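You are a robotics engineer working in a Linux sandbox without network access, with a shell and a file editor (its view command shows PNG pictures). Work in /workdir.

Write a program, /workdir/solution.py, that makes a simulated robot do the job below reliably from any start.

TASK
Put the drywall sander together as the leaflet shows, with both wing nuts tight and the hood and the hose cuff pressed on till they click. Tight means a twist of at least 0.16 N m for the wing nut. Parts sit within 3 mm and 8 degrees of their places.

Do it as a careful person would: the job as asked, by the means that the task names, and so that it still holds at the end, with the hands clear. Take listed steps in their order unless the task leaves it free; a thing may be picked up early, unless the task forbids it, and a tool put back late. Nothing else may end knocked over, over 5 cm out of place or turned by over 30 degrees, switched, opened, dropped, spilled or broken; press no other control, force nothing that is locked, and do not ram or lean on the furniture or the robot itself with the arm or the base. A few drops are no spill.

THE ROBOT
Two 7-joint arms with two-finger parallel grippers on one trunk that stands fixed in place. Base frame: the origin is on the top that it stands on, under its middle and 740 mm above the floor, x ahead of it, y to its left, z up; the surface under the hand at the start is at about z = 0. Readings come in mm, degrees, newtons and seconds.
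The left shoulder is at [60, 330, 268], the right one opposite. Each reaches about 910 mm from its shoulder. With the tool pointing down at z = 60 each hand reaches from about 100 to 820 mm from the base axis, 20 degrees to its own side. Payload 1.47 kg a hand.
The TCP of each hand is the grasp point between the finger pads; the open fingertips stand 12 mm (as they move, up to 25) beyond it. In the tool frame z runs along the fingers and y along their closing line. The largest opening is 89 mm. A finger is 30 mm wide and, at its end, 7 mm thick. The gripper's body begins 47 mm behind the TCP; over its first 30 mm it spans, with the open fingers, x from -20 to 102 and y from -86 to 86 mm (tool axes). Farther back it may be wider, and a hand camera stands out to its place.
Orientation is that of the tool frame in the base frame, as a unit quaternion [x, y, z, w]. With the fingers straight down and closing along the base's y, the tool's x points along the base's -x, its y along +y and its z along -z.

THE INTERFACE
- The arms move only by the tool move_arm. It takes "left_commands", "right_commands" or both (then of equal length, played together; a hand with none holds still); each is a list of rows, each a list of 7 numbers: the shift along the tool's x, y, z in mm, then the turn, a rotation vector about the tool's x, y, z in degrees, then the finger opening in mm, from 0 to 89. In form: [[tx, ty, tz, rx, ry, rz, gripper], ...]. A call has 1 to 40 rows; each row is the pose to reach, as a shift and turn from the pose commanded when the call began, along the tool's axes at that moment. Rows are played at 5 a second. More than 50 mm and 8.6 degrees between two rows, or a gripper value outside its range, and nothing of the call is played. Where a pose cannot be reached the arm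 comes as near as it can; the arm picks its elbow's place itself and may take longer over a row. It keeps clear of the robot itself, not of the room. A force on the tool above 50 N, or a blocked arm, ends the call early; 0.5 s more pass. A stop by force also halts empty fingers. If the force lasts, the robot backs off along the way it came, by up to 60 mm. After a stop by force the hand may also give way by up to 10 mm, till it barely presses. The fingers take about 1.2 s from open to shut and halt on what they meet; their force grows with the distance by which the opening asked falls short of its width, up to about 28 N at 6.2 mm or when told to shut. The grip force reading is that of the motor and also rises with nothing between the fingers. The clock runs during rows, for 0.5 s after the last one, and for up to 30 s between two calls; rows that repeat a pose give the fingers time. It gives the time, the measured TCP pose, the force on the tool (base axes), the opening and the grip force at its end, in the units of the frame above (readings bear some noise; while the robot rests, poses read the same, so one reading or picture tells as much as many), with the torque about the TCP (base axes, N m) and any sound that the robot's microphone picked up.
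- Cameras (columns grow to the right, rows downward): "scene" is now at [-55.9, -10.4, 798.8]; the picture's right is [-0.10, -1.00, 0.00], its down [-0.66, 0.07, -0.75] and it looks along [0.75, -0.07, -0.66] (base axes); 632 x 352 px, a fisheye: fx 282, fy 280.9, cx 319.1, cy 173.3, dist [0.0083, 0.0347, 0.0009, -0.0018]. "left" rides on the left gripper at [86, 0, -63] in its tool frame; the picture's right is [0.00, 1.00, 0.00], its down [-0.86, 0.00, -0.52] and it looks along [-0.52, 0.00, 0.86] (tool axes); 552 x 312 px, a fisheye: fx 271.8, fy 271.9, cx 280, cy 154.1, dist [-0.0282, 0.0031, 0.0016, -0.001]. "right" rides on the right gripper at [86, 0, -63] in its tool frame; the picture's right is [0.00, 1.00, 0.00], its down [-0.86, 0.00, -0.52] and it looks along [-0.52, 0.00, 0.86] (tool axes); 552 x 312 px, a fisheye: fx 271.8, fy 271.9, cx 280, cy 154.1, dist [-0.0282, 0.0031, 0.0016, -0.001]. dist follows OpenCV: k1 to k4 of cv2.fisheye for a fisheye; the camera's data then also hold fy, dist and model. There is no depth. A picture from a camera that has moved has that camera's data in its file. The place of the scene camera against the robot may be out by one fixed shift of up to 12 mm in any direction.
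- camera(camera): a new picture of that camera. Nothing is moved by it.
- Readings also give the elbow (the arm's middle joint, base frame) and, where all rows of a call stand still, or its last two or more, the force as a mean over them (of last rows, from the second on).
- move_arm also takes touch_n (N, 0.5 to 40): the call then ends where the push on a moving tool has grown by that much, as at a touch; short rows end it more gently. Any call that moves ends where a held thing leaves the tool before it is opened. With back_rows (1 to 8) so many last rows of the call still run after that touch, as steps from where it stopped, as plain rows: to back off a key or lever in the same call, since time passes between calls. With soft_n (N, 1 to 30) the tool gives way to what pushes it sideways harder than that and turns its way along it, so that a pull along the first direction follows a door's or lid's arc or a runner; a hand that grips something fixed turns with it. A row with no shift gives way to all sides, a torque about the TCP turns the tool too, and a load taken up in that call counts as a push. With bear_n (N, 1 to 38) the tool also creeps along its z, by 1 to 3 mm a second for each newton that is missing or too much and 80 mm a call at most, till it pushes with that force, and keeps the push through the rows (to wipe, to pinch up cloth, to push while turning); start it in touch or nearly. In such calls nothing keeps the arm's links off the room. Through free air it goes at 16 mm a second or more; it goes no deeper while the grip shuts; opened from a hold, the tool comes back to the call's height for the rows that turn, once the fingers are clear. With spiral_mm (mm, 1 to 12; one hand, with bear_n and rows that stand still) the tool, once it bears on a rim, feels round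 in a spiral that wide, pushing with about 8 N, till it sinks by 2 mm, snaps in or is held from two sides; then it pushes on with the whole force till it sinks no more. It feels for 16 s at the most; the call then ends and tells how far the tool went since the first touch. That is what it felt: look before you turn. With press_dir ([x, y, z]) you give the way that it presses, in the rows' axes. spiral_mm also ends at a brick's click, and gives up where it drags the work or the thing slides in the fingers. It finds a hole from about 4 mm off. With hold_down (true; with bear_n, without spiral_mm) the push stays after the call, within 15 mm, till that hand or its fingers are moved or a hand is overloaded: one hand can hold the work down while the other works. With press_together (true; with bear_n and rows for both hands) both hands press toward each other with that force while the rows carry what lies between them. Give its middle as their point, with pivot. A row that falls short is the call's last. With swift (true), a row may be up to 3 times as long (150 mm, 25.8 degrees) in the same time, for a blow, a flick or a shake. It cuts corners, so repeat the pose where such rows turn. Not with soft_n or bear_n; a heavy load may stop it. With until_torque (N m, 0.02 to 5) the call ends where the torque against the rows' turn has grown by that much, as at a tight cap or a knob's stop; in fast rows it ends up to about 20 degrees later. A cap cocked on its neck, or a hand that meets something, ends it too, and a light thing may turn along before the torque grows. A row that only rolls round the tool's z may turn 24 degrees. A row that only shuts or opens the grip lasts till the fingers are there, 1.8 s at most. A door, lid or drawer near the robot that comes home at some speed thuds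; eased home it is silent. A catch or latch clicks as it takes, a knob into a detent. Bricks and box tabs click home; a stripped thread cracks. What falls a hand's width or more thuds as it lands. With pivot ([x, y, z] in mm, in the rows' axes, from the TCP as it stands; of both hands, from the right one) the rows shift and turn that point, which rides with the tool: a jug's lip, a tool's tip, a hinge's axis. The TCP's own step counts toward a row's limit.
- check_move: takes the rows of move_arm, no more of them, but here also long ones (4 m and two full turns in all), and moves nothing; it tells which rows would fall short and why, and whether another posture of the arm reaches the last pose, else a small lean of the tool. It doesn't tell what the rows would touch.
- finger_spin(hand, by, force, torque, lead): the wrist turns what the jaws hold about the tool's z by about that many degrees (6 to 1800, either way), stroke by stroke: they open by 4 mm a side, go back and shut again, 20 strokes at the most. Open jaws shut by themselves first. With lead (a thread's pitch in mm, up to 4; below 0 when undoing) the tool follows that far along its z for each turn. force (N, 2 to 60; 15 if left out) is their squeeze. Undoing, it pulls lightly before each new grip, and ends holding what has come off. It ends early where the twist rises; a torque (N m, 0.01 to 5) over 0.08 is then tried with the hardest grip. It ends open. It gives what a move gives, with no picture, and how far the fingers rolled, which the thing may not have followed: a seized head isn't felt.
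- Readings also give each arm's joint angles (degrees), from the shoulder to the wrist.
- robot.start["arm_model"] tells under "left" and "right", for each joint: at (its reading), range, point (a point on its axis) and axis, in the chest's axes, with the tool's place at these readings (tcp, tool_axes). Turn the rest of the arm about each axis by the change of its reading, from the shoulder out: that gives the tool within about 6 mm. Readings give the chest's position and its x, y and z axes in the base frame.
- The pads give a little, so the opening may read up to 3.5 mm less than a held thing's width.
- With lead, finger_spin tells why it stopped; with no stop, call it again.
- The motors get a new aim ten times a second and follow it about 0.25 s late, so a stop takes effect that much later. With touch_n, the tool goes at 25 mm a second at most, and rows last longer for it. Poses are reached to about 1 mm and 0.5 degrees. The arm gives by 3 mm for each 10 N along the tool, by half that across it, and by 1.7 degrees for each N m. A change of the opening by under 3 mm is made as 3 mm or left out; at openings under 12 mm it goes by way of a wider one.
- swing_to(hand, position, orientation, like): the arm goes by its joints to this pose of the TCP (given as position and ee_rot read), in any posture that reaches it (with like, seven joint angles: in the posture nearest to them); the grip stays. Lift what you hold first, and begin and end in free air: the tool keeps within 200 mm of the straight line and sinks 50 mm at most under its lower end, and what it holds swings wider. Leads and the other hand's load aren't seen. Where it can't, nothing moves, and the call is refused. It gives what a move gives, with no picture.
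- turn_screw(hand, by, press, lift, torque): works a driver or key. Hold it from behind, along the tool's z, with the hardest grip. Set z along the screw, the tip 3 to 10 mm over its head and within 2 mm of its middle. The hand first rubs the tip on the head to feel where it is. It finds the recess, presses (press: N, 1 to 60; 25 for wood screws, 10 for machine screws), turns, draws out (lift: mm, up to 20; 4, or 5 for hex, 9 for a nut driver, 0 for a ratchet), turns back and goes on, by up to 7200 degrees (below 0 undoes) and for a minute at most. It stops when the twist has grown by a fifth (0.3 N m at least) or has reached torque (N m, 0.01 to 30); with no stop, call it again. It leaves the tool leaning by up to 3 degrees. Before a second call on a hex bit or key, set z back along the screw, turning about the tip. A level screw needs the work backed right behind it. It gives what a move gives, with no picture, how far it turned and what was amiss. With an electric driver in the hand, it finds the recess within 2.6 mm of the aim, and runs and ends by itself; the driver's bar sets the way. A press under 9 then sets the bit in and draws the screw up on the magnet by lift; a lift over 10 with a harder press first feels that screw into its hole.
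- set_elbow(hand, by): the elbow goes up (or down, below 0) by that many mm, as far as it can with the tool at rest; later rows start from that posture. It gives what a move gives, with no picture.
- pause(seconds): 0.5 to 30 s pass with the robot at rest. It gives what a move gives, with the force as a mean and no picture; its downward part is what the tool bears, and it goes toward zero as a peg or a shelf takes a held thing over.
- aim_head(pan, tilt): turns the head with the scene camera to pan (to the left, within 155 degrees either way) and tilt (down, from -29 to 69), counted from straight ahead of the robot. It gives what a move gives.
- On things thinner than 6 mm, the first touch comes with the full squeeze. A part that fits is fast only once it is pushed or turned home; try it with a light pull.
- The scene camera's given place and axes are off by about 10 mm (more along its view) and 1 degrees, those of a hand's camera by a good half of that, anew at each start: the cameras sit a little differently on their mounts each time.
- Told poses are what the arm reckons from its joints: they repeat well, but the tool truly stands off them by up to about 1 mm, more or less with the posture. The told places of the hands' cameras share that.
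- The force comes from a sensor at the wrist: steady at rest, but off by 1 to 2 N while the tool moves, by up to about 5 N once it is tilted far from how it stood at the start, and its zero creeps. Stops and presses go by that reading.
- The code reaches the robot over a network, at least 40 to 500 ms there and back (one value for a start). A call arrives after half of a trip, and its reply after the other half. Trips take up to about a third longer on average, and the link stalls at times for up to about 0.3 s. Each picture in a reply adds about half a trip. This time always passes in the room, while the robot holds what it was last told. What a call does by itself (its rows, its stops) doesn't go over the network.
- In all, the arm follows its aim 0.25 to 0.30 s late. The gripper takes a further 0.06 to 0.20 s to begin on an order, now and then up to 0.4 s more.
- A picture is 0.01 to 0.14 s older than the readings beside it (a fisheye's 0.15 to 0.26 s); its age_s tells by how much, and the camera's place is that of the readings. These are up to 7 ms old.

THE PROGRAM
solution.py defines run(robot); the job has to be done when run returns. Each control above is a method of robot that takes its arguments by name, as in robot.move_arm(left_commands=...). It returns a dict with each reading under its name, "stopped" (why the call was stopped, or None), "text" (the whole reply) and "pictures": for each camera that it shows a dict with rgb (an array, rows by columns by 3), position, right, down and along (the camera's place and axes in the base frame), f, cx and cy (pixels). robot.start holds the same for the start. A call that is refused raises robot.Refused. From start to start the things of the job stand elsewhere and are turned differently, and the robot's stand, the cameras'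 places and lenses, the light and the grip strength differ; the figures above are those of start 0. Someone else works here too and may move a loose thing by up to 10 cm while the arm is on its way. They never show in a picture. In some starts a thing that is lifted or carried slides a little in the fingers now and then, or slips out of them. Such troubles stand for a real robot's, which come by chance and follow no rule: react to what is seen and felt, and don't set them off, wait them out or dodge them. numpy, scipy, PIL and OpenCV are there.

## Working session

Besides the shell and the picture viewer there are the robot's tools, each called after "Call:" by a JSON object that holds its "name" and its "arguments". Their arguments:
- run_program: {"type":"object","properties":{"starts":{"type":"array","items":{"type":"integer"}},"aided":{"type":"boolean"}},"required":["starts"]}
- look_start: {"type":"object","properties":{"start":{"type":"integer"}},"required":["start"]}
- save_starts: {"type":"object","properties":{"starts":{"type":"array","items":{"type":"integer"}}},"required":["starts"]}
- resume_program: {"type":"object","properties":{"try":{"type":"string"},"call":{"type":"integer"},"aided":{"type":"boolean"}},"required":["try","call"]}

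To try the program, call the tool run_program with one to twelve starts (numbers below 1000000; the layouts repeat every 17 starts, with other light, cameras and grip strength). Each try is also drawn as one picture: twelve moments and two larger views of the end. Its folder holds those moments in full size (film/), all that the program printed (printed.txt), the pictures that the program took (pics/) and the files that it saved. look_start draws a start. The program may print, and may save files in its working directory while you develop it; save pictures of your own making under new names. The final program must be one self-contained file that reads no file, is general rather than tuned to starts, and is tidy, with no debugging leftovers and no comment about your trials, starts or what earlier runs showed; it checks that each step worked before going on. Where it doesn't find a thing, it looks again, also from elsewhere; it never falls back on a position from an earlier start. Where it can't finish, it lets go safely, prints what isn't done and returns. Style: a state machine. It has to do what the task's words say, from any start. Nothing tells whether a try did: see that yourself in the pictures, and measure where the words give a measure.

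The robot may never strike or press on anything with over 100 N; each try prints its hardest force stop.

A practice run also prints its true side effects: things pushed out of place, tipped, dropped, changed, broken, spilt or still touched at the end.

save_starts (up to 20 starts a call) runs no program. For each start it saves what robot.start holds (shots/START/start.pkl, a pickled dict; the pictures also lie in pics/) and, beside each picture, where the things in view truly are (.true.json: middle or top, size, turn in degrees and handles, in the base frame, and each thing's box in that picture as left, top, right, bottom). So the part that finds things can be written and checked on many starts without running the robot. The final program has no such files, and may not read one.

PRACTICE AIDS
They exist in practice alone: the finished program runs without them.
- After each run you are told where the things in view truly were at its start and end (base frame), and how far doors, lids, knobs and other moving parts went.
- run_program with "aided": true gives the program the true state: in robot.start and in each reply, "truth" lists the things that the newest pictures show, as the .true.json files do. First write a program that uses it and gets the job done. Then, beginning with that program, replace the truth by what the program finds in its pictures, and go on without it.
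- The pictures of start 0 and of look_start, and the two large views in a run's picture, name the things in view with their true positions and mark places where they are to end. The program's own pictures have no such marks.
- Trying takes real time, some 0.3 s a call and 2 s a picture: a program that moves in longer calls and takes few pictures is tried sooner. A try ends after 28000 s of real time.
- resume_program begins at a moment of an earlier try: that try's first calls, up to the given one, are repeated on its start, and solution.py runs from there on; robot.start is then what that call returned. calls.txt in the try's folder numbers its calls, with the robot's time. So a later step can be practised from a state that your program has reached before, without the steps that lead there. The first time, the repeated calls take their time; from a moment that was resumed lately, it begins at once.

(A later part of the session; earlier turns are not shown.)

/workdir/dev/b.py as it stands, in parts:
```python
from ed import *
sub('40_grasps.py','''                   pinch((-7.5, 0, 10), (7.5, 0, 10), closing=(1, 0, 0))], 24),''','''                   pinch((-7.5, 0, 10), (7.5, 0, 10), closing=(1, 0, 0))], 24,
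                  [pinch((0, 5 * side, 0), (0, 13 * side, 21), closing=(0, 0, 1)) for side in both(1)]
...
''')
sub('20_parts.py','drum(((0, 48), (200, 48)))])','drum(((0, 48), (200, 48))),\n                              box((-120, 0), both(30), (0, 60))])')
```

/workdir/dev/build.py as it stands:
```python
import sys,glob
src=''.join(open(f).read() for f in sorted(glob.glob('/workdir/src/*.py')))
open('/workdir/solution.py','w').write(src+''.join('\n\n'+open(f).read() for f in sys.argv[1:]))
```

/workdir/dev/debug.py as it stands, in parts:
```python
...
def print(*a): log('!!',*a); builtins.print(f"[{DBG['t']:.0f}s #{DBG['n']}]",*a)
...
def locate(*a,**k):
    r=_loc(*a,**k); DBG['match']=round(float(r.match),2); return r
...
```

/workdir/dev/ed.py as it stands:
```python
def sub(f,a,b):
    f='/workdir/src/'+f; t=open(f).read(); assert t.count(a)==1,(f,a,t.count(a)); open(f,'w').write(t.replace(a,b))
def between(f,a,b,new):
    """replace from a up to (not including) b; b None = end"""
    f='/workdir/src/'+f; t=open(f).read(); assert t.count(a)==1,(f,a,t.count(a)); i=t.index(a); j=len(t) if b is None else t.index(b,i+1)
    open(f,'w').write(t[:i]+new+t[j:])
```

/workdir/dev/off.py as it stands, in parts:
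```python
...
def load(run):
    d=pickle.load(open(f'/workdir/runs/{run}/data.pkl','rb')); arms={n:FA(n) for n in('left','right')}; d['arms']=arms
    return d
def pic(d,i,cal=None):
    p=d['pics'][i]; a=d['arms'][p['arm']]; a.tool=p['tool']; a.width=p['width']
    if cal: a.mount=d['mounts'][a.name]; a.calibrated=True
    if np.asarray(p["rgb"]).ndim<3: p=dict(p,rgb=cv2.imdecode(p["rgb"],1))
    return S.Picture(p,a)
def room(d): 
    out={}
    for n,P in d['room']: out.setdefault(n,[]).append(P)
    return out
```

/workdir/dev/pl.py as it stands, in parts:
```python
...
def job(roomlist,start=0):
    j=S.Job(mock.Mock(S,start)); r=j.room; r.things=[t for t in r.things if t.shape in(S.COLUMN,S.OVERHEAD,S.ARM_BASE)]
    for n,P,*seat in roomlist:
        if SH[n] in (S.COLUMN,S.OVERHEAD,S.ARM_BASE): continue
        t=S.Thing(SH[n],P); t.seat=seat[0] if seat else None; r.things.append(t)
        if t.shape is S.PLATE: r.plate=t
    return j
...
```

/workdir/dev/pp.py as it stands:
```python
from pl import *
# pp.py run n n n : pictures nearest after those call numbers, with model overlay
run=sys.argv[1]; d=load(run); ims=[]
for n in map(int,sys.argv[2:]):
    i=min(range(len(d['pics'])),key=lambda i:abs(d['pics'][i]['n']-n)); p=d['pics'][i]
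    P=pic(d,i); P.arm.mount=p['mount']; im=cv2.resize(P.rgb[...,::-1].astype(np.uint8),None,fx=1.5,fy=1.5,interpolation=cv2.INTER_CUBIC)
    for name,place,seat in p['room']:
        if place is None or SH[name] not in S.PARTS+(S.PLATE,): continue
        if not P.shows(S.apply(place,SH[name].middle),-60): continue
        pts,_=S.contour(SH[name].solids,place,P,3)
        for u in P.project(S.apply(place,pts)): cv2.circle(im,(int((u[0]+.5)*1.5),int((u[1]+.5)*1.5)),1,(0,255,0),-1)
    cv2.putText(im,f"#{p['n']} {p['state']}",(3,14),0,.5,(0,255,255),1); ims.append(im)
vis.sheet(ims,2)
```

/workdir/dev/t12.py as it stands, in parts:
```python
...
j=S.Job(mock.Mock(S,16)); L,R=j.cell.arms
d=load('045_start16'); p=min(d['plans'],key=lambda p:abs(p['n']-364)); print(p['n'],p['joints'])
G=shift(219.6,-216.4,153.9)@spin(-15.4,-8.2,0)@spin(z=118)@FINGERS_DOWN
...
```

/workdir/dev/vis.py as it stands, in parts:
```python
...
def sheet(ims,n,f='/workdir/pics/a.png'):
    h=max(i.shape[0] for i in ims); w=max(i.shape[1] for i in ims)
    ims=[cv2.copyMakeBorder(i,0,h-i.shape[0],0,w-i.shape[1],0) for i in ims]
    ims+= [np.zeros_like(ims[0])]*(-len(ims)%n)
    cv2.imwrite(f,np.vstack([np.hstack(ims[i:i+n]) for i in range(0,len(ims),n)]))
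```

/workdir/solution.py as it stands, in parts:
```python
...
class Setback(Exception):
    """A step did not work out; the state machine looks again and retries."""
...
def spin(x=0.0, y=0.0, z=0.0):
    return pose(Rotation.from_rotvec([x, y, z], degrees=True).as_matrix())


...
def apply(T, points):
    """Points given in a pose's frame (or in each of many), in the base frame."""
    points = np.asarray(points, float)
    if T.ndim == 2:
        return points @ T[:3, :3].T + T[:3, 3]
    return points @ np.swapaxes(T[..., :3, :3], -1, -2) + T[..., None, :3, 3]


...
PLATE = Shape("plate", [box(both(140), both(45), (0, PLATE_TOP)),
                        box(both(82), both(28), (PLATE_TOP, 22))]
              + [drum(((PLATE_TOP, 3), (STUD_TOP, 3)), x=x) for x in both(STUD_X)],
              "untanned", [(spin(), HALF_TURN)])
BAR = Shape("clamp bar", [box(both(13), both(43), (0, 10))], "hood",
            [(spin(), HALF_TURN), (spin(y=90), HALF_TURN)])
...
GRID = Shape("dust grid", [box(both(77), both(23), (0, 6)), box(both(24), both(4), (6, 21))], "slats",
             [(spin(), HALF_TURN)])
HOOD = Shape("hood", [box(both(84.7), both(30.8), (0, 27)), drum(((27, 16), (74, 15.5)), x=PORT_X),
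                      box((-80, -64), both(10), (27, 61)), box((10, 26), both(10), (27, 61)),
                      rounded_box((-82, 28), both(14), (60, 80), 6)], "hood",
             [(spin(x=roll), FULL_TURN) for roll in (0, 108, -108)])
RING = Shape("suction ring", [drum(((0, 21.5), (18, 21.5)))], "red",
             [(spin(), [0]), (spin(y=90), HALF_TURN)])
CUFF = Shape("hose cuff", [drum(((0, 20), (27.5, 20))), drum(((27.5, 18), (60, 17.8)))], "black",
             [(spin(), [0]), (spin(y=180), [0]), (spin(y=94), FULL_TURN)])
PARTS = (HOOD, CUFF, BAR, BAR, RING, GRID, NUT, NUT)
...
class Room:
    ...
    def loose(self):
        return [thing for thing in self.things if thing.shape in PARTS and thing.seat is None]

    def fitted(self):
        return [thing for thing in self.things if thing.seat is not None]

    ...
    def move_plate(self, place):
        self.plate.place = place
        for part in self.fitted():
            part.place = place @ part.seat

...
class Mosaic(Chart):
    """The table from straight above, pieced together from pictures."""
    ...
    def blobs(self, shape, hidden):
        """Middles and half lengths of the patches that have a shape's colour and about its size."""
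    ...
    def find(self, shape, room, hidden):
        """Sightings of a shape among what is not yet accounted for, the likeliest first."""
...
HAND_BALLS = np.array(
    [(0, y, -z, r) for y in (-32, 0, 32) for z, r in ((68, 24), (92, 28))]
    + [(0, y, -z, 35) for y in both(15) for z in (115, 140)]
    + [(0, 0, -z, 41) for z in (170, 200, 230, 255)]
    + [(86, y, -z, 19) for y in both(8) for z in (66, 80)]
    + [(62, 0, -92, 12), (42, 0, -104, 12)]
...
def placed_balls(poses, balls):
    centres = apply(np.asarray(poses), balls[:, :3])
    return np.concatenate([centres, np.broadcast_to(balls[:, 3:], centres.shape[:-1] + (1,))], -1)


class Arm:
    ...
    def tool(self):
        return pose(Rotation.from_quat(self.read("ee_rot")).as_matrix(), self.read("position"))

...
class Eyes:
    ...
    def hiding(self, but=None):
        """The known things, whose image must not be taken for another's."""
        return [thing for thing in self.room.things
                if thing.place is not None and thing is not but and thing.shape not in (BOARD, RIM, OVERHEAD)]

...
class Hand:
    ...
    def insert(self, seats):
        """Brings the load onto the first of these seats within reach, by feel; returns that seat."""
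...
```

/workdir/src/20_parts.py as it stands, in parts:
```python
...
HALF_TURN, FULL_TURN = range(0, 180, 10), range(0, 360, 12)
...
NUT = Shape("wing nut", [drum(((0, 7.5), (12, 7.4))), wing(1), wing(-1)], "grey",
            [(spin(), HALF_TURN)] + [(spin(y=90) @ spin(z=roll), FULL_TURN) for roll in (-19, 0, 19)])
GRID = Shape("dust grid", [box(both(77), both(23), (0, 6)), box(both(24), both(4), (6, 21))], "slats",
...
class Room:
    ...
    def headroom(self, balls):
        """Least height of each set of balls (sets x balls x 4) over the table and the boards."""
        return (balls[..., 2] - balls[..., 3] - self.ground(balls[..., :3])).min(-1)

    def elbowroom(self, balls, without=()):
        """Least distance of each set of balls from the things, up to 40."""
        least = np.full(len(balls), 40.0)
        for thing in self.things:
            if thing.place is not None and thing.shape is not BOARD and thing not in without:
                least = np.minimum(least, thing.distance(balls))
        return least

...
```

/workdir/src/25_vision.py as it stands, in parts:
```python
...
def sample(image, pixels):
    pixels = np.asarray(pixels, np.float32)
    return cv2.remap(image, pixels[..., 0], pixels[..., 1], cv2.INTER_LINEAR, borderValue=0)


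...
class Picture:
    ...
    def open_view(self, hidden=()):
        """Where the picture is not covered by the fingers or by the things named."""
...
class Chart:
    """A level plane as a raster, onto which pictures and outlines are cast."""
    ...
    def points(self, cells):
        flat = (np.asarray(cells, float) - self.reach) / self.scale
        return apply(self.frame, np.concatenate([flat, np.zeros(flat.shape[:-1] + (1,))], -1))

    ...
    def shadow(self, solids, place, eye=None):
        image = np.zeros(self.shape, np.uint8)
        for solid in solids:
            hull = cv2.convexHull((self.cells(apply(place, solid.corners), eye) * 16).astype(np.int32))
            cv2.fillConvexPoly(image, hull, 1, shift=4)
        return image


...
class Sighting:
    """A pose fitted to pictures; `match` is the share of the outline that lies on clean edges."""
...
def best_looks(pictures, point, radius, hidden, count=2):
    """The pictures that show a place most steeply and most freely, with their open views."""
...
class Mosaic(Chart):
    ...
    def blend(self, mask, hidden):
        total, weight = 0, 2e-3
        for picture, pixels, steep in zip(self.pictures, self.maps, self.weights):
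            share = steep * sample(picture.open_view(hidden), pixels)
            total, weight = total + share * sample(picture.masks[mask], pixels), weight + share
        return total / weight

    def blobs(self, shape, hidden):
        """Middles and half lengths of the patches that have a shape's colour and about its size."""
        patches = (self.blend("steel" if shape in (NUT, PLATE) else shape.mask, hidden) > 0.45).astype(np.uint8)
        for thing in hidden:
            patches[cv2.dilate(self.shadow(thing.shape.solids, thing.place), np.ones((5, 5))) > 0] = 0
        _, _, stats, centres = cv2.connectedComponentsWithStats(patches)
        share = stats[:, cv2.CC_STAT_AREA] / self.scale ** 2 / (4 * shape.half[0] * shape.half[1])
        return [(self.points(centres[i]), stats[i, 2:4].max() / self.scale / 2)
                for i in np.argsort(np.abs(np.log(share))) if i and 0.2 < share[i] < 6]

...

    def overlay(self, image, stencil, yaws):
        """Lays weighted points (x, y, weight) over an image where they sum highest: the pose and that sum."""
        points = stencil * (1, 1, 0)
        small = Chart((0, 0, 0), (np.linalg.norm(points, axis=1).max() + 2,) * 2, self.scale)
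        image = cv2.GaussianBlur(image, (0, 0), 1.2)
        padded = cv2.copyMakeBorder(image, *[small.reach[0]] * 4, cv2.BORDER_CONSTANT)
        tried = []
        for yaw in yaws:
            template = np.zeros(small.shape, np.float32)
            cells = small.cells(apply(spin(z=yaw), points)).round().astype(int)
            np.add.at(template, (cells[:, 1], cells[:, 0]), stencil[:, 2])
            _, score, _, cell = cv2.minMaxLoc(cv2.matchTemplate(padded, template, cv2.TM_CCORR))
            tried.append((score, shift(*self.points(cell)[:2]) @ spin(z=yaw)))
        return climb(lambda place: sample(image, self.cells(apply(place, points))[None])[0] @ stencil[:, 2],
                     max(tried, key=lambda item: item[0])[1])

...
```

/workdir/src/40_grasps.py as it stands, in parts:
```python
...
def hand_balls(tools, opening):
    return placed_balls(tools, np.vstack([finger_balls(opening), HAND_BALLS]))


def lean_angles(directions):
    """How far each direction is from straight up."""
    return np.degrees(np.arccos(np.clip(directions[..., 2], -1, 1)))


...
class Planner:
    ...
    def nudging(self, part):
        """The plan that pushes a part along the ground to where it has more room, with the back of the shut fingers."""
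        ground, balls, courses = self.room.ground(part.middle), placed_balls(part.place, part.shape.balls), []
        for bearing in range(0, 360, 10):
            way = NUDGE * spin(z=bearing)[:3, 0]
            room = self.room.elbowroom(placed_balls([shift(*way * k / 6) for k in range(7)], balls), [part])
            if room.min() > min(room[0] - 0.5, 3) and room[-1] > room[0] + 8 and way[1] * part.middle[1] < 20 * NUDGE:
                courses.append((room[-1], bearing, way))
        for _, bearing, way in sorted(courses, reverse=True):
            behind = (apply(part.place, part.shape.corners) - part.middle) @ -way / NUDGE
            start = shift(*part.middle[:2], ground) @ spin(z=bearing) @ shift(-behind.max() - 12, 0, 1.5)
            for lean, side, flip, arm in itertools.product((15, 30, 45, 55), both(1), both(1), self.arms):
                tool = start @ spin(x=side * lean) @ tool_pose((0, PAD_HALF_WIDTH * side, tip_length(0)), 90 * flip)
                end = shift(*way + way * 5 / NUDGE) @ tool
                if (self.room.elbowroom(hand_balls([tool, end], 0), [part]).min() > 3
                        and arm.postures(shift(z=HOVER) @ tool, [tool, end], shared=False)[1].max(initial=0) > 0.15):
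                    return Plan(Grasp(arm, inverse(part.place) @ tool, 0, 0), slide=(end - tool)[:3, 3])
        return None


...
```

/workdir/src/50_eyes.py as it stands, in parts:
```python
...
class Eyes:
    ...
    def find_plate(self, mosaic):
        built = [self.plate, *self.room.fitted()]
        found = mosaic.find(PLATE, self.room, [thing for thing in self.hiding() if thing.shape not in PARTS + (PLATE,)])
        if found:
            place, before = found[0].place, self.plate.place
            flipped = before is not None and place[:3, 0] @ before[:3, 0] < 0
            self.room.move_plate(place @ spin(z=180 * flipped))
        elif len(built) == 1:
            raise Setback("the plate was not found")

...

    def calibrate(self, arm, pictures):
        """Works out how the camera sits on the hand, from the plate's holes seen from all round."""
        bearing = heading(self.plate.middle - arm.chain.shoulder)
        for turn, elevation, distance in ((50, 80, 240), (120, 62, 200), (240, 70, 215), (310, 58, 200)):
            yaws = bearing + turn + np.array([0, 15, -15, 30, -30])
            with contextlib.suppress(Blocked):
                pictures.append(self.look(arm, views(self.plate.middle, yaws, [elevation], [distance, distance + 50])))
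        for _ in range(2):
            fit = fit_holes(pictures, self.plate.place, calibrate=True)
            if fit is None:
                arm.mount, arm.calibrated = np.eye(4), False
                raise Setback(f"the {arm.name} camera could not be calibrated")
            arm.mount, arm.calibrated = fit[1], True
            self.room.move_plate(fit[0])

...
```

```bash
cd /workdir; sed -n '1,/^class Mosaic/p' src/25_vision.py
```

```text
# ---------------------------------------------------------------- seeing

def ramp(value, zero, one):
    return np.clip((value - zero) / (one - zero), 0, 1).astype(np.float32)


def sample(image, pixels):
    pixels = np.asarray(pixels, np.float32)
    return cv2.remap(image, pixels[..., 0], pixels[..., 1], cv2.INTER_LINEAR, borderValue=0)


def soften(image, sigma):
    small = cv2.resize(image, None, fx=1 / 8, fy=1 / 8, interpolation=cv2.INTER_AREA)
    return cv2.resize(cv2.GaussianBlur(small, (0, 0), sigma / 8), image.shape[::-1])


def filled(mask):
    """A mask without its holes."""
    solid = np.zeros(mask.shape, np.uint8)
    rims, _ = cv2.findContours((mask > 0.5).astype(np.uint8), cv2.RETR_EXTERNAL, cv2.CHAIN_APPROX_SIMPLE)
    cv2.drawContours(solid, [rim for rim in rims if cv2.contourArea(rim) < 0.15 * mask.size], -1, 1, -1)
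    return np.maximum(mask, cv2.erode(solid, np.ones((3, 3))))


class Picture:
    """A hand camera's picture, with its geometry and its colour masks."""

    def __init__(self, data, arm):
        self.data, self.arm = data, arm
        self.tool, self.opening = arm.tool, arm.width
        axes = np.array([data["right"], data["down"], data["along"]], float).T
        self.told = inverse(self.tool) @ pose(Rotation.from_matrix(axes).as_matrix(), data["position"])
        self.rgb = np.asarray(data["rgb"], np.float32)
        self.size = self.rgb.shape[1::-1]
        self.lit = cv2.erode((cv2.blur(self.rgb.max(2), (5, 5)) > 6).astype(np.uint8), np.ones((7, 7)))
        self.masks = self.colour_masks()

    def colour_masks(self):
        """Soft masks, judged against the tan of the table so that a colour cast drops out."""
        red, green, blue = np.moveaxis(np.log(cv2.GaussianBlur(self.rgb, (0, 0), 0.7) + 6), 2, 0)
        warmth, redness = red - blue, red - green
        tan = (warmth > 0.25) & (warmth < 0.9) & (redness > 0.1 * warmth) & (redness < 0.6 * warmth) & (green > 4)
        if tan.sum() < 500:
            tan = self.lit > 0
        warmth, redness = warmth - np.median(warmth[tan]), redness - np.median(redness[tan])
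        light = green - np.median(green[tan])
        table = ((np.abs(warmth) < 0.12) & (np.abs(redness) < 0.12) & (self.lit > 0)).astype(np.float32)
        self.light = light - soften(light * table, 40) / (soften(table, 40) + 0.02)
        masks = {"blue": ramp(warmth, -0.8, -1.3), "red": filled(ramp(redness, 0.3, 0.7))}
        plain = (1 - ramp(warmth, -0.8, -1.1)) * (1 - masks["red"]) * self.lit
        black = ramp(self.light, -0.35, -0.6) * ramp(self.light + 2.5 * warmth, -0.7, -1.1)
        masks["black"] = filled(black * plain)
        masks["untanned"] = ramp(warmth, -0.13, -0.31)
        masks["grey"] = masks["untanned"] * plain
        masks["white"] = masks["grey"] * ramp(self.light, -0.45, -0.2)
        masks["slats"] = filled(cv2.morphologyEx(masks["white"], cv2.MORPH_CLOSE, np.ones((3, 3))))
        masks["hood"] = np.maximum(ramp(warmth, -0.7, -1.1), black)
        masks["paper"] = (masks["untanned"] + masks["white"]) / 2
        masks["steel"] = masks["grey"] * ramp(warmth, -0.31, -0.41)
        wood = np.clip(cv2.GaussianBlur(redness, (0, 0), 0.8), -0.03, 0.1)
        ridges = cv2.morphologyEx(wood, cv2.MORPH_TOPHAT, np.ones((11, 11)))
        masks["rim"] = ramp(ridges, 0.015, 0.06) * (1 - masks["red"])
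        grooves = cv2.morphologyEx(self.light, cv2.MORPH_BLACKHAT, np.ones((9, 9)))
        masks["rim face"] = cv2.GaussianBlur(ramp(grooves, 0, 0.8) * masks["rim"], (0, 0), 1.2)
        return masks

    def camera(self, mount=None):
        mount = self.arm.mount if mount is None else mount
        return self.tool @ pose(mount[:3, :3] @ self.told[:3, :3], self.told[:3, 3] + mount[:3, 3])

    @property
    def eye(self):
        return self.camera()[:3, 3]

    def project(self, points, mount=None):
        x, y, z = np.moveaxis(apply(inverse(self.camera(mount)), points), -1, 0)
        off = np.hypot(x, y) + 1e-9
        angle = np.minimum(np.arctan2(off, z), 1.5)
        bent = angle * np.polyval([*self.data["dist"][::-1], 1], angle ** 2) / off
        return np.stack([self.data["cx"] + self.data["f"] * bent * x, self.data["cy"] + self.data["fy"] * bent * y], -1)

    def open_view(self, hidden=()):
        """Where the picture is not covered by the fingers or by the things named."""
        view = self.lit.copy()
        covers = [(self.tool, solid) for solid in finger_solids(self.opening)]
        for place, solid in covers + [(thing.place, solid) for thing in hidden for solid in thing.shape.solids]:
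            corners = apply(place, solid.corners)
            if apply(inverse(self.camera()), corners)[:, 2].max() > 20:
                pixels = self.project(np.vstack([corners, (corners + np.roll(corners, 1, 0)) / 2]))
                cv2.fillConvexPoly(view, cv2.convexHull(pixels.round().astype(np.int32)), 0)
        margin = 5 if self.arm.calibrated else 25
        return cv2.erode(view, np.ones((margin, margin))).astype(np.float32)

    def shows(self, point, margin=20):
        pixel = self.project(point)
        return np.all(pixel > margin) and np.all(pixel < np.array(self.size) - margin)


class Chart:
    """A level plane as a raster, onto which pictures and outlines are cast."""

    def __init__(self, middle, half, scale, yaw=0.0):
        self.frame, self.scale = shift(*middle) @ spin(z=yaw), scale
        self.reach = np.ceil(np.array(half, float) * scale).astype(int)
        self.shape = tuple(2 * self.reach[::-1] + 1)

    def points(self, cells):
        flat = (np.asarray(cells, float) - self.reach) / self.scale
        return apply(self.frame, np.concatenate([flat, np.zeros(flat.shape[:-1] + (1,))], -1))

    def cells(self, points, eye=None):
        """Where points fall on the chart, straight down or as seen from an eye."""
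        local = apply(inverse(self.frame), points)
        if eye is not None:
            eye = apply(inverse(self.frame), eye)
            local = eye + (local - eye) * eye[2] / np.maximum(eye[2] - local[..., 2:], 0.1 * eye[2])
        return local[..., :2] * self.scale + self.reach

    def grid(self):
        return self.points(np.moveaxis(np.indices(self.shape)[::-1], 0, -1))

    def pixels(self, picture):
        return picture.project(self.grid()).astype(np.float32)

    def shadow(self, solids, place, eye=None):
        image = np.zeros(self.shape, np.uint8)
        for solid in solids:
            hull = cv2.convexHull((self.cells(apply(place, solid.corners), eye) * 16).astype(np.int32))
            cv2.fillConvexPoly(image, hull, 1, shift=4)
        return image


def contour(solids, place, picture, spacing):
    """Points on a shape's outline as a picture sees it (in the shape's frame), with outward normals."""
    eye = picture.eye
    corners = [apply(place, solid.corners) for solid in solids]
    along = np.vstack(corners).mean(0) - eye
    along /= np.linalg.norm(along)
    right = np.cross(picture.camera()[:3, 1], along)
    axes = np.array([right, np.cross(along, right)]) / np.linalg.norm(right)

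    def flat(points):
        return (points - eye) @ axes.T / np.maximum((points - eye) @ along, 1)[:, None]

    rims = [points[cv2.convexHull(flat(points).astype(np.float32), returnPoints=False)[:, 0]] for points in corners]
    found, ahead = [], []
    for rim in rims:
        loop = np.vstack([rim, rim[:1]])
        run = np.r_[0, np.cumsum(np.linalg.norm(np.diff(flat(loop), axis=0), axis=1))]
        marks = np.arange(0.3, run[-1] * np.linalg.norm(rim.mean(0) - eye) / spacing)
        marks *= spacing / np.linalg.norm(rim.mean(0) - eye)
        here, next_ = (np.stack([np.interp(marks + d, run, loop[:, k]) for k in range(3)], 1) for d in (0, 1e-4))
        keep = np.ones(len(here), bool)
        for other in rims:
            if other is not rim:
                a = flat(other)
                edge = np.roll(a, -1, 0) - a
                offset = flat(here)[:, None] - a
                side = (edge[:, 0] * offset[..., 1] - edge[:, 1] * offset[..., 0]) / np.linalg.norm(edge, axis=1)
                keep &= side.min(1) < -0.003
        found.append(here[keep])
        ahead.append(next_[keep])
    found, ahead = np.vstack(found), np.vstack(ahead)
    tangent = picture.project(ahead) - picture.project(found)
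    tangent /= np.linalg.norm(tangent, axis=1, keepdims=True) + 1e-12
    return apply(inverse(place), found), np.c_[tangent[:, 1], -tangent[:, 0]]


def edge_search(picture, mask, view, pixels, normals, reach):
    """How far along each normal a thing ends, how clean that edge is (0 to 1), and whether it is in view."""
    def profile(image, steps):
        return sample(image, pixels[:, None] + steps[..., None] * normals[:, None])

    steps = np.arange(-reach - 3, reach + 3.1, 0.5)
    total = np.c_[np.zeros(len(pixels)), np.cumsum(profile(picture.masks[mask], steps), 1)]
    drop = (2 * total[:, 6:-6] - total[:, :-12] - total[:, 12:]) / 6
    places = steps[5:-6] + 0.25
    offset = places[(drop - 0.25 * (places / reach) ** 2).argmax(1)]
    across = np.arange(-2.5, 2.6, 0.5)
    for _ in range(2):
        colours = profile(picture.rgb, offset[:, None] + across)
        inside, outside = colours[:, :2].mean(1, keepdims=True), colours[:, -2:].mean(1, keepdims=True)
        contrast = np.sum((inside - outside) ** 2, -1)
        share = np.sum((colours - outside) * (inside - outside), -1) / (contrast + 1)
        offset = offset + np.clip(np.sum(np.clip(share[:, 1:-1], 0, 1) - 0.5, 1) / 2, -1, 1)
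    ends = offset[:, None] + (-2.5, 2.5)
    inner, outer = profile(picture.masks[mask], ends).T
    visible = profile(view, ends).min(1) > 0.99
    return offset, np.clip(inner - outer, 0, 1) * ramp(contrast[:, 0], 30, 150) * visible, visible


class Sighting:
    """A pose fitted to pictures; `match` is the share of the outline that lies on clean edges."""

    def __init__(self, place, match):
        self.place, self.match = place, match


def refine(shape, place, looks, spread, reaches=(7, 4, 2.5, 2.5), mask=None):
    """Fits a shape's outline to (picture, open view) pairs.

    spread: how far the pose may stray, as x, y, z and three turns in the shape's own axes.
    """
    start = place
    spacing = max(shape.radius / 25, 1.2)

    def posed(x):
        return shift(*x[:3]) @ start @ about(shape.middle, spin(*x[3:6]))

    x, match = np.zeros(6 + len(looks)), 0.0
    weights = 1 / np.r_[spread, np.full(len(looks), 0.3)]
    for reach in reaches:
        edges, good, seen = [], 0, 0
        for index, (picture, view) in enumerate(looks):
            points, normals = contour(shape.solids, posed(x), picture, spacing)
            pixels = picture.project(apply(posed(x), points))
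            offset, clean, visible = edge_search(picture, mask or shape.mask, view, pixels, normals, reach)
            edges.append((picture, points, normals, pixels + offset[:, None] * normals, clean * (clean > 0.3)))
            good += np.sum((clean > 0.4) & (np.abs(offset) < 1.2))
            seen += max(visible.sum(), 0.4 * len(points))
        match = good / max(seen, 1)

        def misfit(x):
            place = posed(x)
            return np.concatenate([
                (np.sum((target - picture.project(apply(place, points))) * normals, 1) + x[6 + index]) * clean
                for index, (picture, points, normals, target, clean) in enumerate(edges)])

        for _ in range(3):
            error = misfit(x)
            slope = np.array([misfit(x + 0.01 * unit) - error for unit in np.eye(len(x))]).T / 0.01
            trust = 0.3 / (1 + (error / (0.3 * reach)) ** 2)
            x -= np.linalg.solve(slope.T @ (trust[:, None] * slope) + np.diag(weights ** 2),
                                 slope.T @ (trust * error) + weights ** 2 * x)
    return Sighting(posed(x), match)


def search(shape, near, reach, ground, looks):
    """Tries a shape in each way of resting and at each yaw round a point; the likeliest poses first."""
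    scale = min(40 / shape.radius, 1.6)
    size = 1.5 * shape.radius + 0.6 * shape.corners[:, 2].max() + 8
    middle = (near[0], near[1], ground)
    small, large = Chart(middle, (size, size), scale), Chart(middle, (size + reach, size + reach), scale)
    votes = []
    for picture, view in looks:
        pixels = large.pixels(picture)
        votes.append(sample((2 * picture.masks[shape.mask] - 1) * view, pixels))
    band = np.ones((9, 9), np.uint8)
    found = []
    for rest, yaws in shape.rests:
        tried = []
        for yaw in yaws:
            place = shape.resting(spin(z=yaw) @ rest, near, ground)
            score = 0
            for (picture, _), vote in zip(looks, votes):
                inside = small.shadow(shape.solids, place, picture.eye)
                template = (2.0 * inside - cv2.dilate(inside, band)).astype(np.float32)
                score = score + cv2.matchTemplate(vote, template, cv2.TM_CCORR) / max(np.abs(template).sum(), 1)
            _, best, _, cell = cv2.minMaxLoc(score)
            tried.append((best, shift(*(np.array(cell) - large.reach + small.reach) / scale) @ place))
        scores = np.array([score for score, _ in tried])
        found += [tried[i] for i in np.flatnonzero(scores >= np.maximum(np.roll(scores, 1), np.roll(scores, -1)))]
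    found.sort(key=lambda item: -item[0])
    return [place for score, place in found[:4] if score >= found[0][0] - 0.15 * len(looks)]


def leeway(shape, place, height=0.3, tilt=0.5):
    """The spread for a shape that rests on level ground; a wing nut on its side may also rock."""
    rocking = 10 * UP if shape is NUT and place[2, 2] < 0.7 else 0
    return [20, 20, height, *(15 * np.abs(place[2, :3]) + tilt + rocking)]


def locate(shape, near, reach, ground, looks, guess=None):
    """The best sighting of a shape round a point: resting on the ground, or else propped on something."""
    places = ([] if guess is None else [guess]) + search(shape, near, reach, ground, looks)
    best = max((refine(shape, place, looks, leeway(shape, place)) for place in places), key=lambda s: s.match)
    if best.match < 0.8 and len(looks) > 1 and shape is not PLATE:
        for place in [best.place] + places[:2]:
            propped = refine(shape, place, looks, leeway(shape, place, 5, 12), reaches=(10, 7, 4, 2.5, 2.5))
            if propped.match > best.match + 0.12:
                best = propped
    return best


def best_looks(pictures, point, radius, hidden, count=2):
    """The pictures that show a place most steeply and most freely, with their open views."""
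    disc = point + radius * np.array([(x, y, 0) for x in (-0.7, 0, 0.7) for y in (-0.7, 0, 0.7)])

    def worth(picture):
        sight = picture.eye - point
        return sample(picture.open_view(), picture.project(disc)[None]).mean() ** 2 * sight[2] / (sight @ sight) ** 1.5

    return [(picture, picture.open_view(hidden)) for picture in sorted(pictures, key=worth, reverse=True)[:count]]


def rim_line(inset, count):
    """Points round a board, so far in from its edge."""
    x, y = np.array(BOARD_HALF) - inset
    corners = np.array([(x, y, 0), (-x, y, 0), (-x, -y, 0), (x, -y, 0)])
    return np.vstack([np.linspace(a, b, count + 2)[1:-1] for a, b in zip(corners, np.roll(corners, -1, 0))])


def climb(score, place):
    """The level pose near a given one that scores highest, and its score."""
    def posed(x):
        return shift(*x[:2]) @ place @ spin(z=x[2] / 2)

    simplex = np.vstack([np.zeros(3), 2 * np.eye(3)])
    fit = minimize(lambda x: -score(posed(x)), np.zeros(3), method="Nelder-Mead",
                   options={"initial_simplex": simplex, "xatol": 0.05})
    return posed(fit.x), -fit.fun


def refine_board(place, pictures):
    """A board's pose from the dark upright faces of its rim."""
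    outward = np.repeat([(0, 1, 0), (-1, 0, 0), (0, -1, 0), (1, 0, 0)], 30, 0)
    points = np.vstack([rim_line(0, 30), rim_line(RIM_WIDTH, 30)]) + (BOARD_FLOOR + BOARD_RIM) / 2 * UP
    facing = []
    for picture in pictures:
        sight = apply(inverse(place), picture.eye) - points
        front = np.sum(sight * np.vstack([outward, -outward]), 1) / np.linalg.norm(sight, axis=1)
        facing.append(ramp(front, 0.05, 0.3) * sample(picture.open_view(), picture.project(apply(place, points))[None])[0])

    def score(trial):
        return sum(sample(picture.masks["rim face"], picture.project(apply(trial, points))[None])[0] @ weights
                   for picture, weights in zip(pictures, facing)) - 0.02 * np.sum((trial - place)[:2, 3] ** 2)

    return climb(score, place)[0]


class Mosaic(Chart):
```

```bash
cd /workdir; export OMP_NUM_THREADS=1; python3 - <<'E'
import sys; sys.path.insert(0,'dev')
from ed import *
sub('20_parts.py','''            [(spin(), HALF_TURN)] + [(spin(y=90) @ spin(z=roll), FULL_TURN) for roll in (-19, 0, 19)])''',
'''            [(spin(), HALF_TURN), (spin(y=123), FULL_TURN)]
            + [(spin(y=90) @ spin(z=roll), FULL_TURN) for roll in (-19, 0, 19)])''')
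sub('40_grasps.py','''                if (self.room.elbowroom(hand_balls([tool, end], 0), [part]).min() > 3
''','''                if (self.room.elbowroom(hand_balls([tool, end], 0), [part]).min() > 3
                        and self.room.headroom(placed_balls([tool, end], HAND_BALLS)).min() > 10
''')
E
python3 dev/build.py; cat > dev/t13.py <<'E'
from pl import *
from solution import *
d=load('045_start16')
def P(i):
    p=pic(d,i); p.arm.mount=d['pics'][i]['mount']; p.arm.calibrated=True; return p
idx=[i for i,p in enumerate(d['pics']) if 256<=p['n']<=263]; print([d['pics'][i]['n'] for i in idx])
j=job(d['pics'][idx[-1]]['room']); pics=[P(i) for i in idx]; M=Mosaic(pics); hid=j.eyes.hiding()
print(M.blobs(NUT,hid)[:6])
for s in M.find(NUT,j.room,hid): print(apply(s.place,NUT.middle),lean_angles(s.place[:3,2]),s.match)
E
python3 dev/t13.py; python3 dev/pp.py 045_start16 251 260 263 330
```

```text
[260, 263]
[(array([32.7, 80. , 10. ]), np.float64(17.5))]
[29.9 82.5  7. ] 123.10807249038992 0.27927927927927926
```

View /workdir/pics/a.png

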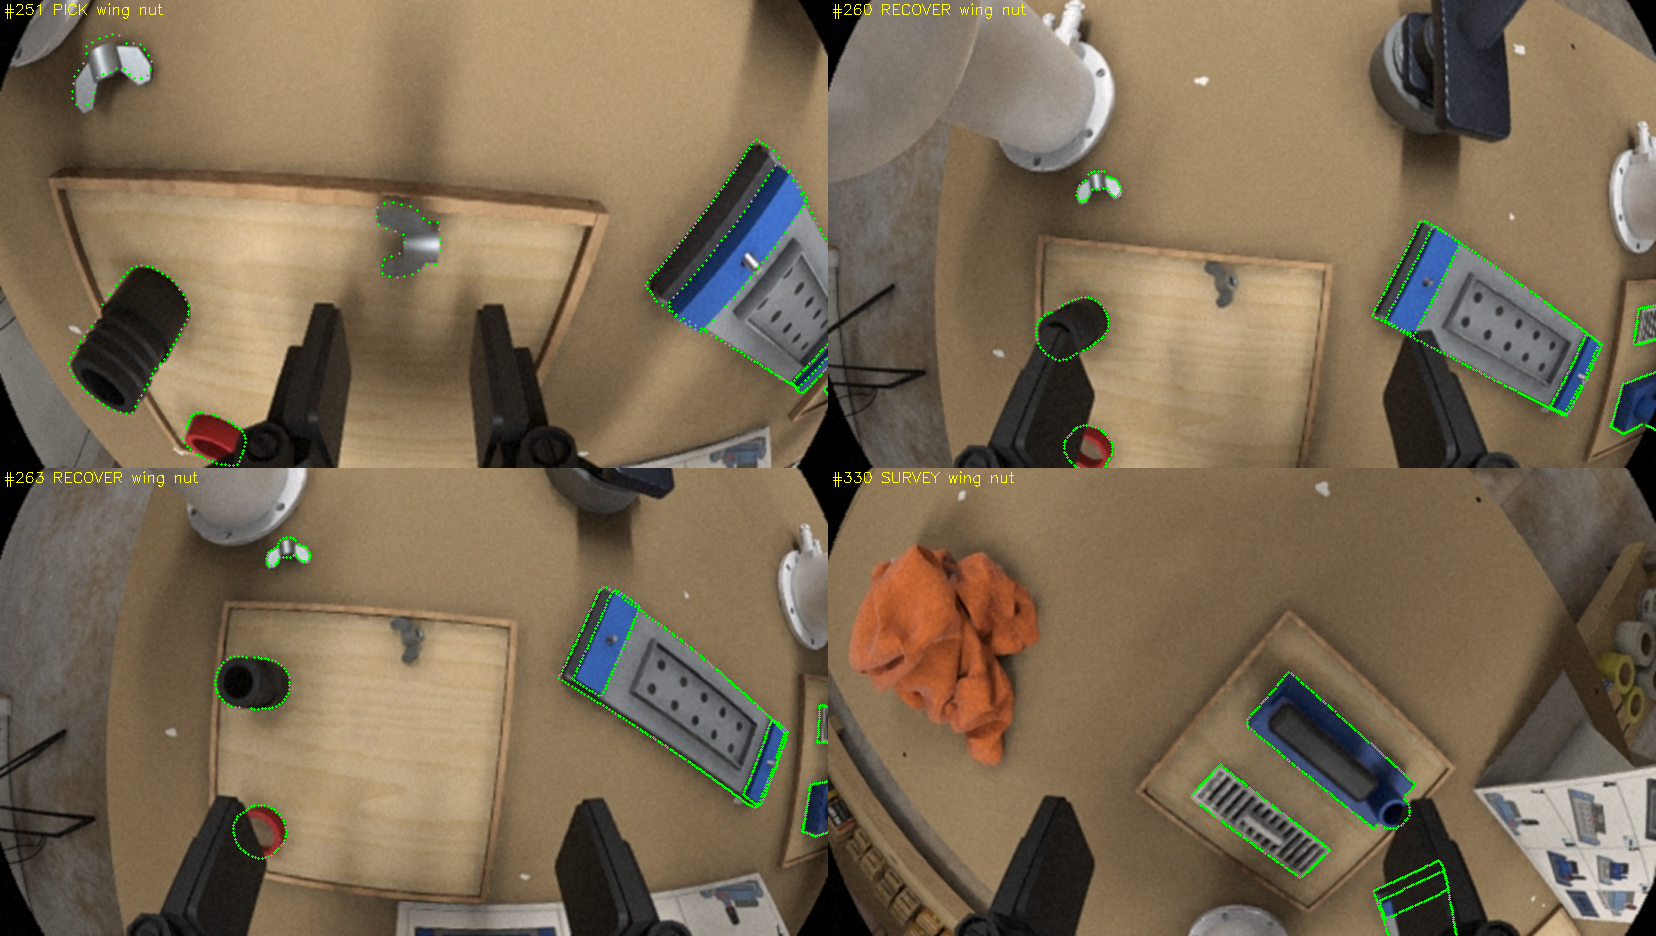

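```bash
cd /workdir; export OMP_NUM_THREADS=1; cat >> dev/t13.py <<'E'
ims=[]
for m in ('steel','grey'):
    b=M.blend(m,hid); ims.append(cv2.cvtColor((b*255).clip(0,255).astype(np.uint8),cv2.COLOR_GRAY2BGR))
    for p in pics[:1]: ims.append(cv2.cvtColor((p.masks[m]*255).astype(np.uint8),cv2.COLOR_GRAY2BGR))
near=np.array([197,-154,13.]); s=locate(NUT,near,20,6,best_looks(pics,near,NUT.radius,hid)); print(apply(s.place,NUT.middle),lean_angles(s.place[:3,2]),s.match)
vis.sheet([cv2.resize(i,(700,400)) for i in ims],2)
E
python3 dev/t13.py
```

```text
[260, 263]
[(array([32.7, 80. , 10. ]), np.float64(17.5))]
[29.9 82.5  7. ] 123.10807249038992 0.27927927927927926
[ 197.2 -154.    13. ] 122.95982486861341 0.8461538461538461
```

View /workdir/pics/a.png

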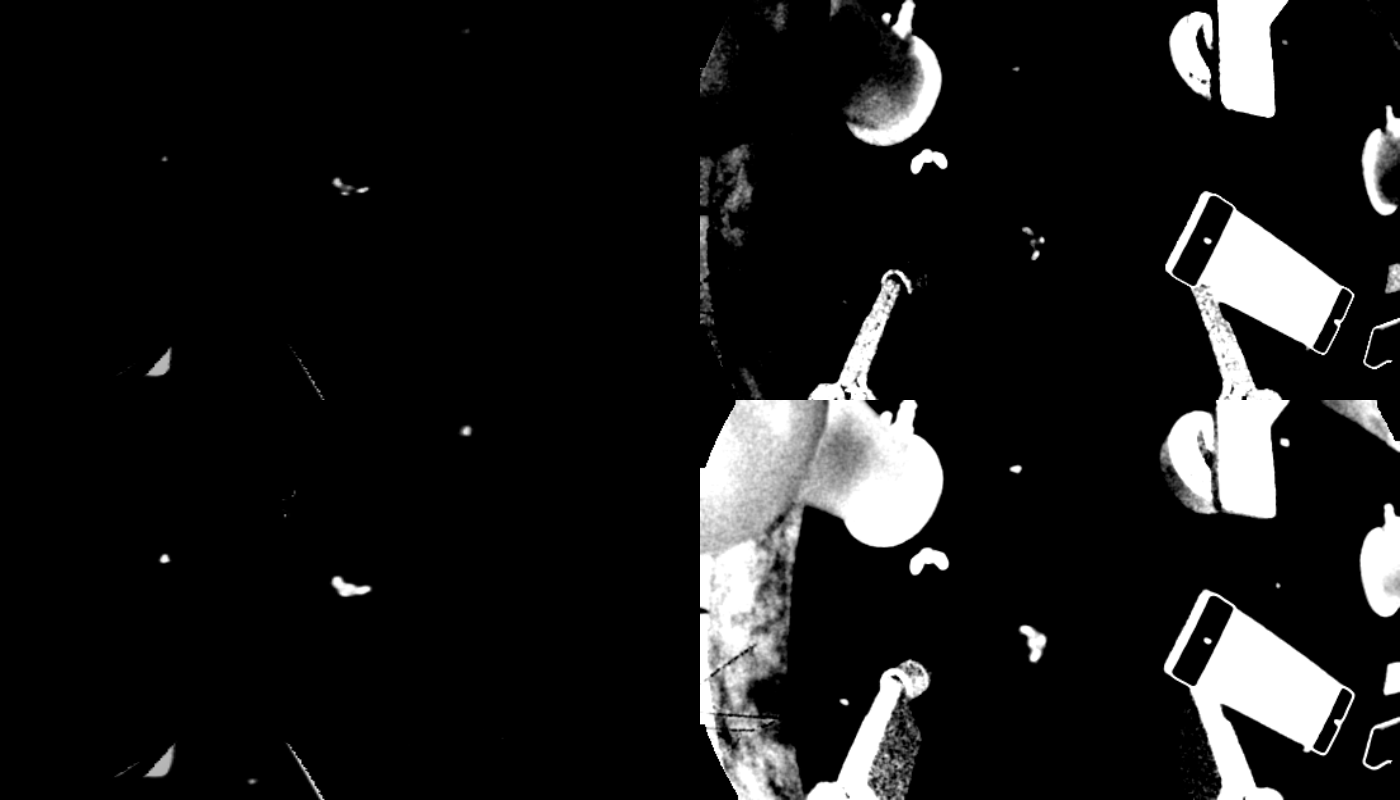

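```bash
cd /workdir; export OMP_NUM_THREADS=1; python3 - <<'E'
import sys; sys.path.insert(0,'dev')
from ed import *
f='25_vision.py'
between(f,'    def blobs(self, shape, hidden):','    def overlay(','''    def blobs(self, shape, mask, hidden):
        """Middles and half lengths of the patches of a mask that have about a shape's size."""
        patches = (self.blend(mask, hidden) > 0.45).astype(np.uint8)
        for thing in hidden:
            patches[cv2.dilate(self.shadow(thing.shape.solids, thing.place), np.ones((5, 5))) > 0] = 0
        _, _, stats, centres = cv2.connectedComponentsWithStats(patches)
        share = stats[:, cv2.CC_STAT_AREA] / self.scale ** 2 / (4 * shape.half[0] * shape.half[1])
        middles = self.points(centres)
        return [(middles[i], stats[i, 2:4].max() / self.scale / 2) for i in np.argsort(np.abs(np.log(share)))
                if i and 0.2 < share[i] < 6 and middles[i, 0] > BEHIND_WORK]

    def find(self, shape, room, hidden):
        """The likeliest sighting of a shape among what is not yet accounted for, if there is one."""
        best = Sighting(None, 0.28)
        for mask in {NUT: ("steel", "grey"), PLATE: ("steel",)}.get(shape, (shape.mask,)):
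            for near, size in self.blobs(shape, mask, hidden)[:5]:
                looks = best_looks(self.pictures, near, shape.radius, hidden)
                ground = 0 if shape is PLATE else room.ground(near)
                sighting = locate(shape, near, 15 + np.clip(size - shape.half.min(), 0, 90), ground, looks)
                best = max(best, sighting, key=lambda s: s.match)
                if best.match > 0.7:
                    return best.place
        return best.place

''')
sub(f,'''        """The likeliest sighting of a shape among what is not yet accounted for, if there is one."""''','''        """The likeliest pose of a shape among what is not yet accounted for, if there is one."""''')
sub(f,'''# ---------------------------------------------------------------- seeing

''','''# ---------------------------------------------------------------- seeing

BEHIND_WORK = 70.0


''')
f='50_eyes.py'
between(f,'        found = mosaic.find(PLATE','    def calibrate(','''        place = mosaic.find(PLATE, self.room, [thing for thing in self.hiding() if thing.shape not in PARTS + (PLATE,)])
        if place is not None:
            flipped = self.plate.place is not None and place[:3, 0] @ self.plate.place[:3, 0] < 0
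            self.room.move_plate(place @ spin(z=180 * flipped))
        elif not self.room.fitted():
            raise Setback("the plate was not found")

    def find_missing(self, mosaic):
        for part in self.room.loose():
            if part.place is None:
                part.place = mosaic.find(part.shape, self.room, self.hiding())

''')
sub(f,"        built = [self.plate, *self.room.fitted()]\n","")
E
python3 dev/build.py; cat > dev/t14.py <<'E'
from pl import *
from solution import *
import collections
out=collections.defaultdict(list)
NAMES={'clamp bar':BAR,'wing nut':NUT,'dust grid':GRID,'sander hood':HOOD,'suction ring':RING,'hose cuff':CUFF}
for run in sys.argv[1:]:
    d=load(run); ps=d['pics']
    def P(i):
        p=pic(d,i); import copy; p.arm=copy.copy(p.arm); p.arm.mount=ps[i]['mount']; p.arm.calibrated=True; return p
    for i in range(len(ps)-1):
        if ps[i]['state'].startswith('MEASURE') and ps[i+1]['state']==ps[i]['state'] and not ps[i-1]['state'].startswith('MEASURE'):
            j=job(ps[i]['room']); pics=[P(i),P(i+1)]; c=pics[0].tool[:3,3]
            for th in j.room.loose():
                if th.place is None or np.linalg.norm((th.middle-c)[:2])>200: continue
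                chart = Chart(th.middle, (1.6 * th.shape.radius,) * 2, min(40 / th.shape.radius, 1.5))
                covered = seen = whole = 0
                for picture in pics:
                    pixels, inside = chart.pixels(picture), chart.shadow(th.shape.solids, th.place, picture.eye)
                    view = inside * sample(picture.open_view(j.eyes.hiding(but=th)), pixels)
                    covered += np.sum(view * sample(picture.masks[th.shape.mask], pixels))
                    seen, whole = seen + view.sum(), max(whole, inside.sum())
                ts=[t for t in ps[i]['truth']+ps[i+1]['truth'] if NAMES.get(t['name']) is th.shape and 'centre' in t]
                e=min([np.linalg.norm(t['centre']-th.middle) for t in ts],default=-1)
                if seen>0.4*whole: out[th.shape.name].append((round(float(covered/seen),2),int(e)))
for k,v in out.items(): print(k,len(v),'unmoved lowest',sorted(x for x in v if 0<=x[1]<8)[:6],'moved',sorted(x for x in v if not 0<=x[1]<8))
E
python3 dev/t14.py 045_start{1,4,5,6,11,16} 041_start{0,9,12}
```

```text
hose cuff 97 unmoved lowest [(0.77, 0), (0.81, 1), (0.81, 1), (0.82, 0), (0.82, 1), (0.83, 1)] moved [(0.01, 42), (0.01, 42), (0.02, 39), (0.14, 39), (0.3, 22), (0.39, 22), (0.44, 16), (0.48, 14), (0.49, 13), (0.5, 15), (0.55, 13), (0.58, 10), (0.74, 8)]
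clamp bar 32 unmoved lowest [(0.88, 1), (0.89, 0), (0.89, 0), (0.89, 1), (0.89, 1), (0.89, 1)] moved [(0.02, 30), (0.85, 15), (0.89, 15)]
suction ring 71 unmoved lowest [(0.52, 1), (0.54, 1), (0.63, 1), (0.64, 1), (0.67, 0), (0.73, 1)] moved []
wing nut 120 unmoved lowest [(0.23, 6), (0.28, 6), (0.28, 6), (0.35, 4), (0.38, 4), (0.46, 2)] moved [(0.0, 60), (0.0, 63)]
hood 27 unmoved lowest [(0.81, 4), (0.81, 6), (0.83, 5), (0.87, 2), (0.88, 0), (0.88, 0)] moved [(0.48, 43), (0.49, 44), (0.5, 43), (0.52, 44), (0.72, 10)]
dust grid 17 unmoved lowest [(0.91, 3), (0.92, 5), (0.94, 1), (0.94, 2), (0.94, 2), (0.94, 3)] moved []
```

```bash
cd /workdir; for r in $(ls -d runs/0[34]*_start* | awk '{print}'); do [ -f $r/log.txt ] && grep -H -A3 "left the tool; the commanded pose is now the measured one\|slipped" $r/log.txt | grep "!! [a-z_]*:\|SEEK" | cut -c1-210 | sed 's/the commanded pose is now.*//; s/runs\///; s/\/log.txt//; s/did not arrive: stopped//'; done | head -70
```

```text
040_start0:[161s c16 #102] !! recover: the clamp bar slipped out of the fingers
040_start0-[169s c17 #110] SEEK [ 359.5 -184.2  131.2] ['clamp bar [ 360.9 -180.2   10.9] yaw 120.6 tilt 0 err [-0.1  0.8 -0.1] true yaw 121.0 tilt 0']
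040_start0:[401s c31 #253] !! restage: the wing nut slipped out of the fingers
040_start0-[409s c32 #261] SEEK [ 362.7 -162.9  142.1] ['wing nut [ 348.  -170.7   16.6] yaw 30.1 tilt 0 err [-0.  -0.7 -0.4] true yaw -150.0 tilt 0']
041_start0:[278s c32 #178] !! restage: the left arm  in row 4 (left hand): the held thing left the tool; 
041_start0-[287s c33 #186] SEEK [ 292.1 -157.7  159.7] ['wing nut [ 284.6 -190.4   13.6] yaw 126.2 tilt 91 err [-0.4  0.6  0.6] true yaw -49.0 tilt 90']
041_start10:[407s c33 #237] !! fit: the left arm  in row 6 (left hand): the held thing left the tool; 
041_start10-[416s c34 #245] SEEK [269.  -22.7 160.4] ['wing nut [283.1 -44.7  13.6] yaw -22.8 tilt 92 err [-0.9  0.3  0.6] true yaw -16.0 tilt 90']
041_start10:[732s c50 #400] !! recover: the right arm  in row 16 (right hand): the held thing left the tool; 
041_start10-[740s c50 #408] SEEK [301.3 -63.  160.4] ['wing nut ?']
041_start9:[1220s c112 #667] !! pick: the hose cuff slipped out of the fingers
041_start9-[1226s c113 #675] SEEK [ 324.9 -292.   160. ] ['hose cuff [ 326.  -290.3   35.9] yaw 0.2 tilt 0 err [ 1.   0.7 -0.1] true yaw -78.0 tilt 0']
044_start10:[278s c27 #162] !! restage: the right arm  in row 3 (right hand): the held thing left the tool; 
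044_start10-[286s c27 #170] SEEK [ 174.7 -200.3  160.4] ['wing nut [ 175.1 -171.2    7.5] yaw 51.0 tilt 90 err [0.1 1.8 0.5] true yaw -133.0 tilt 90']
044_start7:[507s c52 #300] !! pick: the wing nut slipped out of the fingers
044_start7-[515s c53 #308] SEEK [ 304.4 -453.8  160.3] ['wing nut [ 296.1 -453.8   13.6] yaw -11.6 tilt 90 err [-0.9 -0.8  0.6] true yaw 168.0 tilt 90']
045_start16:[322s c75 #169] !! pick: the wing nut slipped out of the fingers
045_start16-[336s c76 #181] SEEK [ 165.2 -142.2  160.3] ['wing nut [ 155.3 -144.2   13.6] yaw 177.3 tilt 93 err [ 1.3 -0.2  0.6] true yaw 6.0 tilt 90']
045_start16:[494s c112 #255] !! pick: the wing nut slipped out of the fingers
045_start16-[502s c113 #263] SEEK [ 201.4 -141.5  160. ] ['wing nut [30.4 81.5  7.6] yaw 135.8 tilt 91 err [-166.6  235.5   -5.4] true yaw -65.0 tilt 122']
045_start4:[370s c48 #221] !! restage: the wing nut slipped out of the fingers
045_start4-[377s c49 #229] SEEK [ 365.4 -134.   128.3] ['wing nut [ 363.3 -202.4   16.5] yaw 68.6 tilt 0 err [-0.7 -0.4 -0.5] true yaw 69.0 tilt 0']
045_start6:[140s c16 #104] !! fit: the right arm  in row 10 (right hand): the held thing left the tool; 
045_start6-[156s c16 #123] SEEK [ 218.  -148.3  160.5] ['clamp bar [ 232.4 -209.9    5. ] yaw 95.9 tilt 0 err [  1.4  -2.9 -15. ] true yaw -77.0 tilt 20']
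045_start6:[244s c27 #175] !! pick: the clamp bar slipped out of the fingers
045_start6:[536s c100 #338] !! restage: the right arm  in row 1 (right hand): the held thing left the tool; 
045_start6-[548s c101 #351] SEEK [ 339.5 -423.4  160.6] ['wing nut [ 368.8 -413.    13.6] yaw 171.9 tilt 90 err [-2.2  1.   0.6] true yaw -9.0 tilt 90']
```

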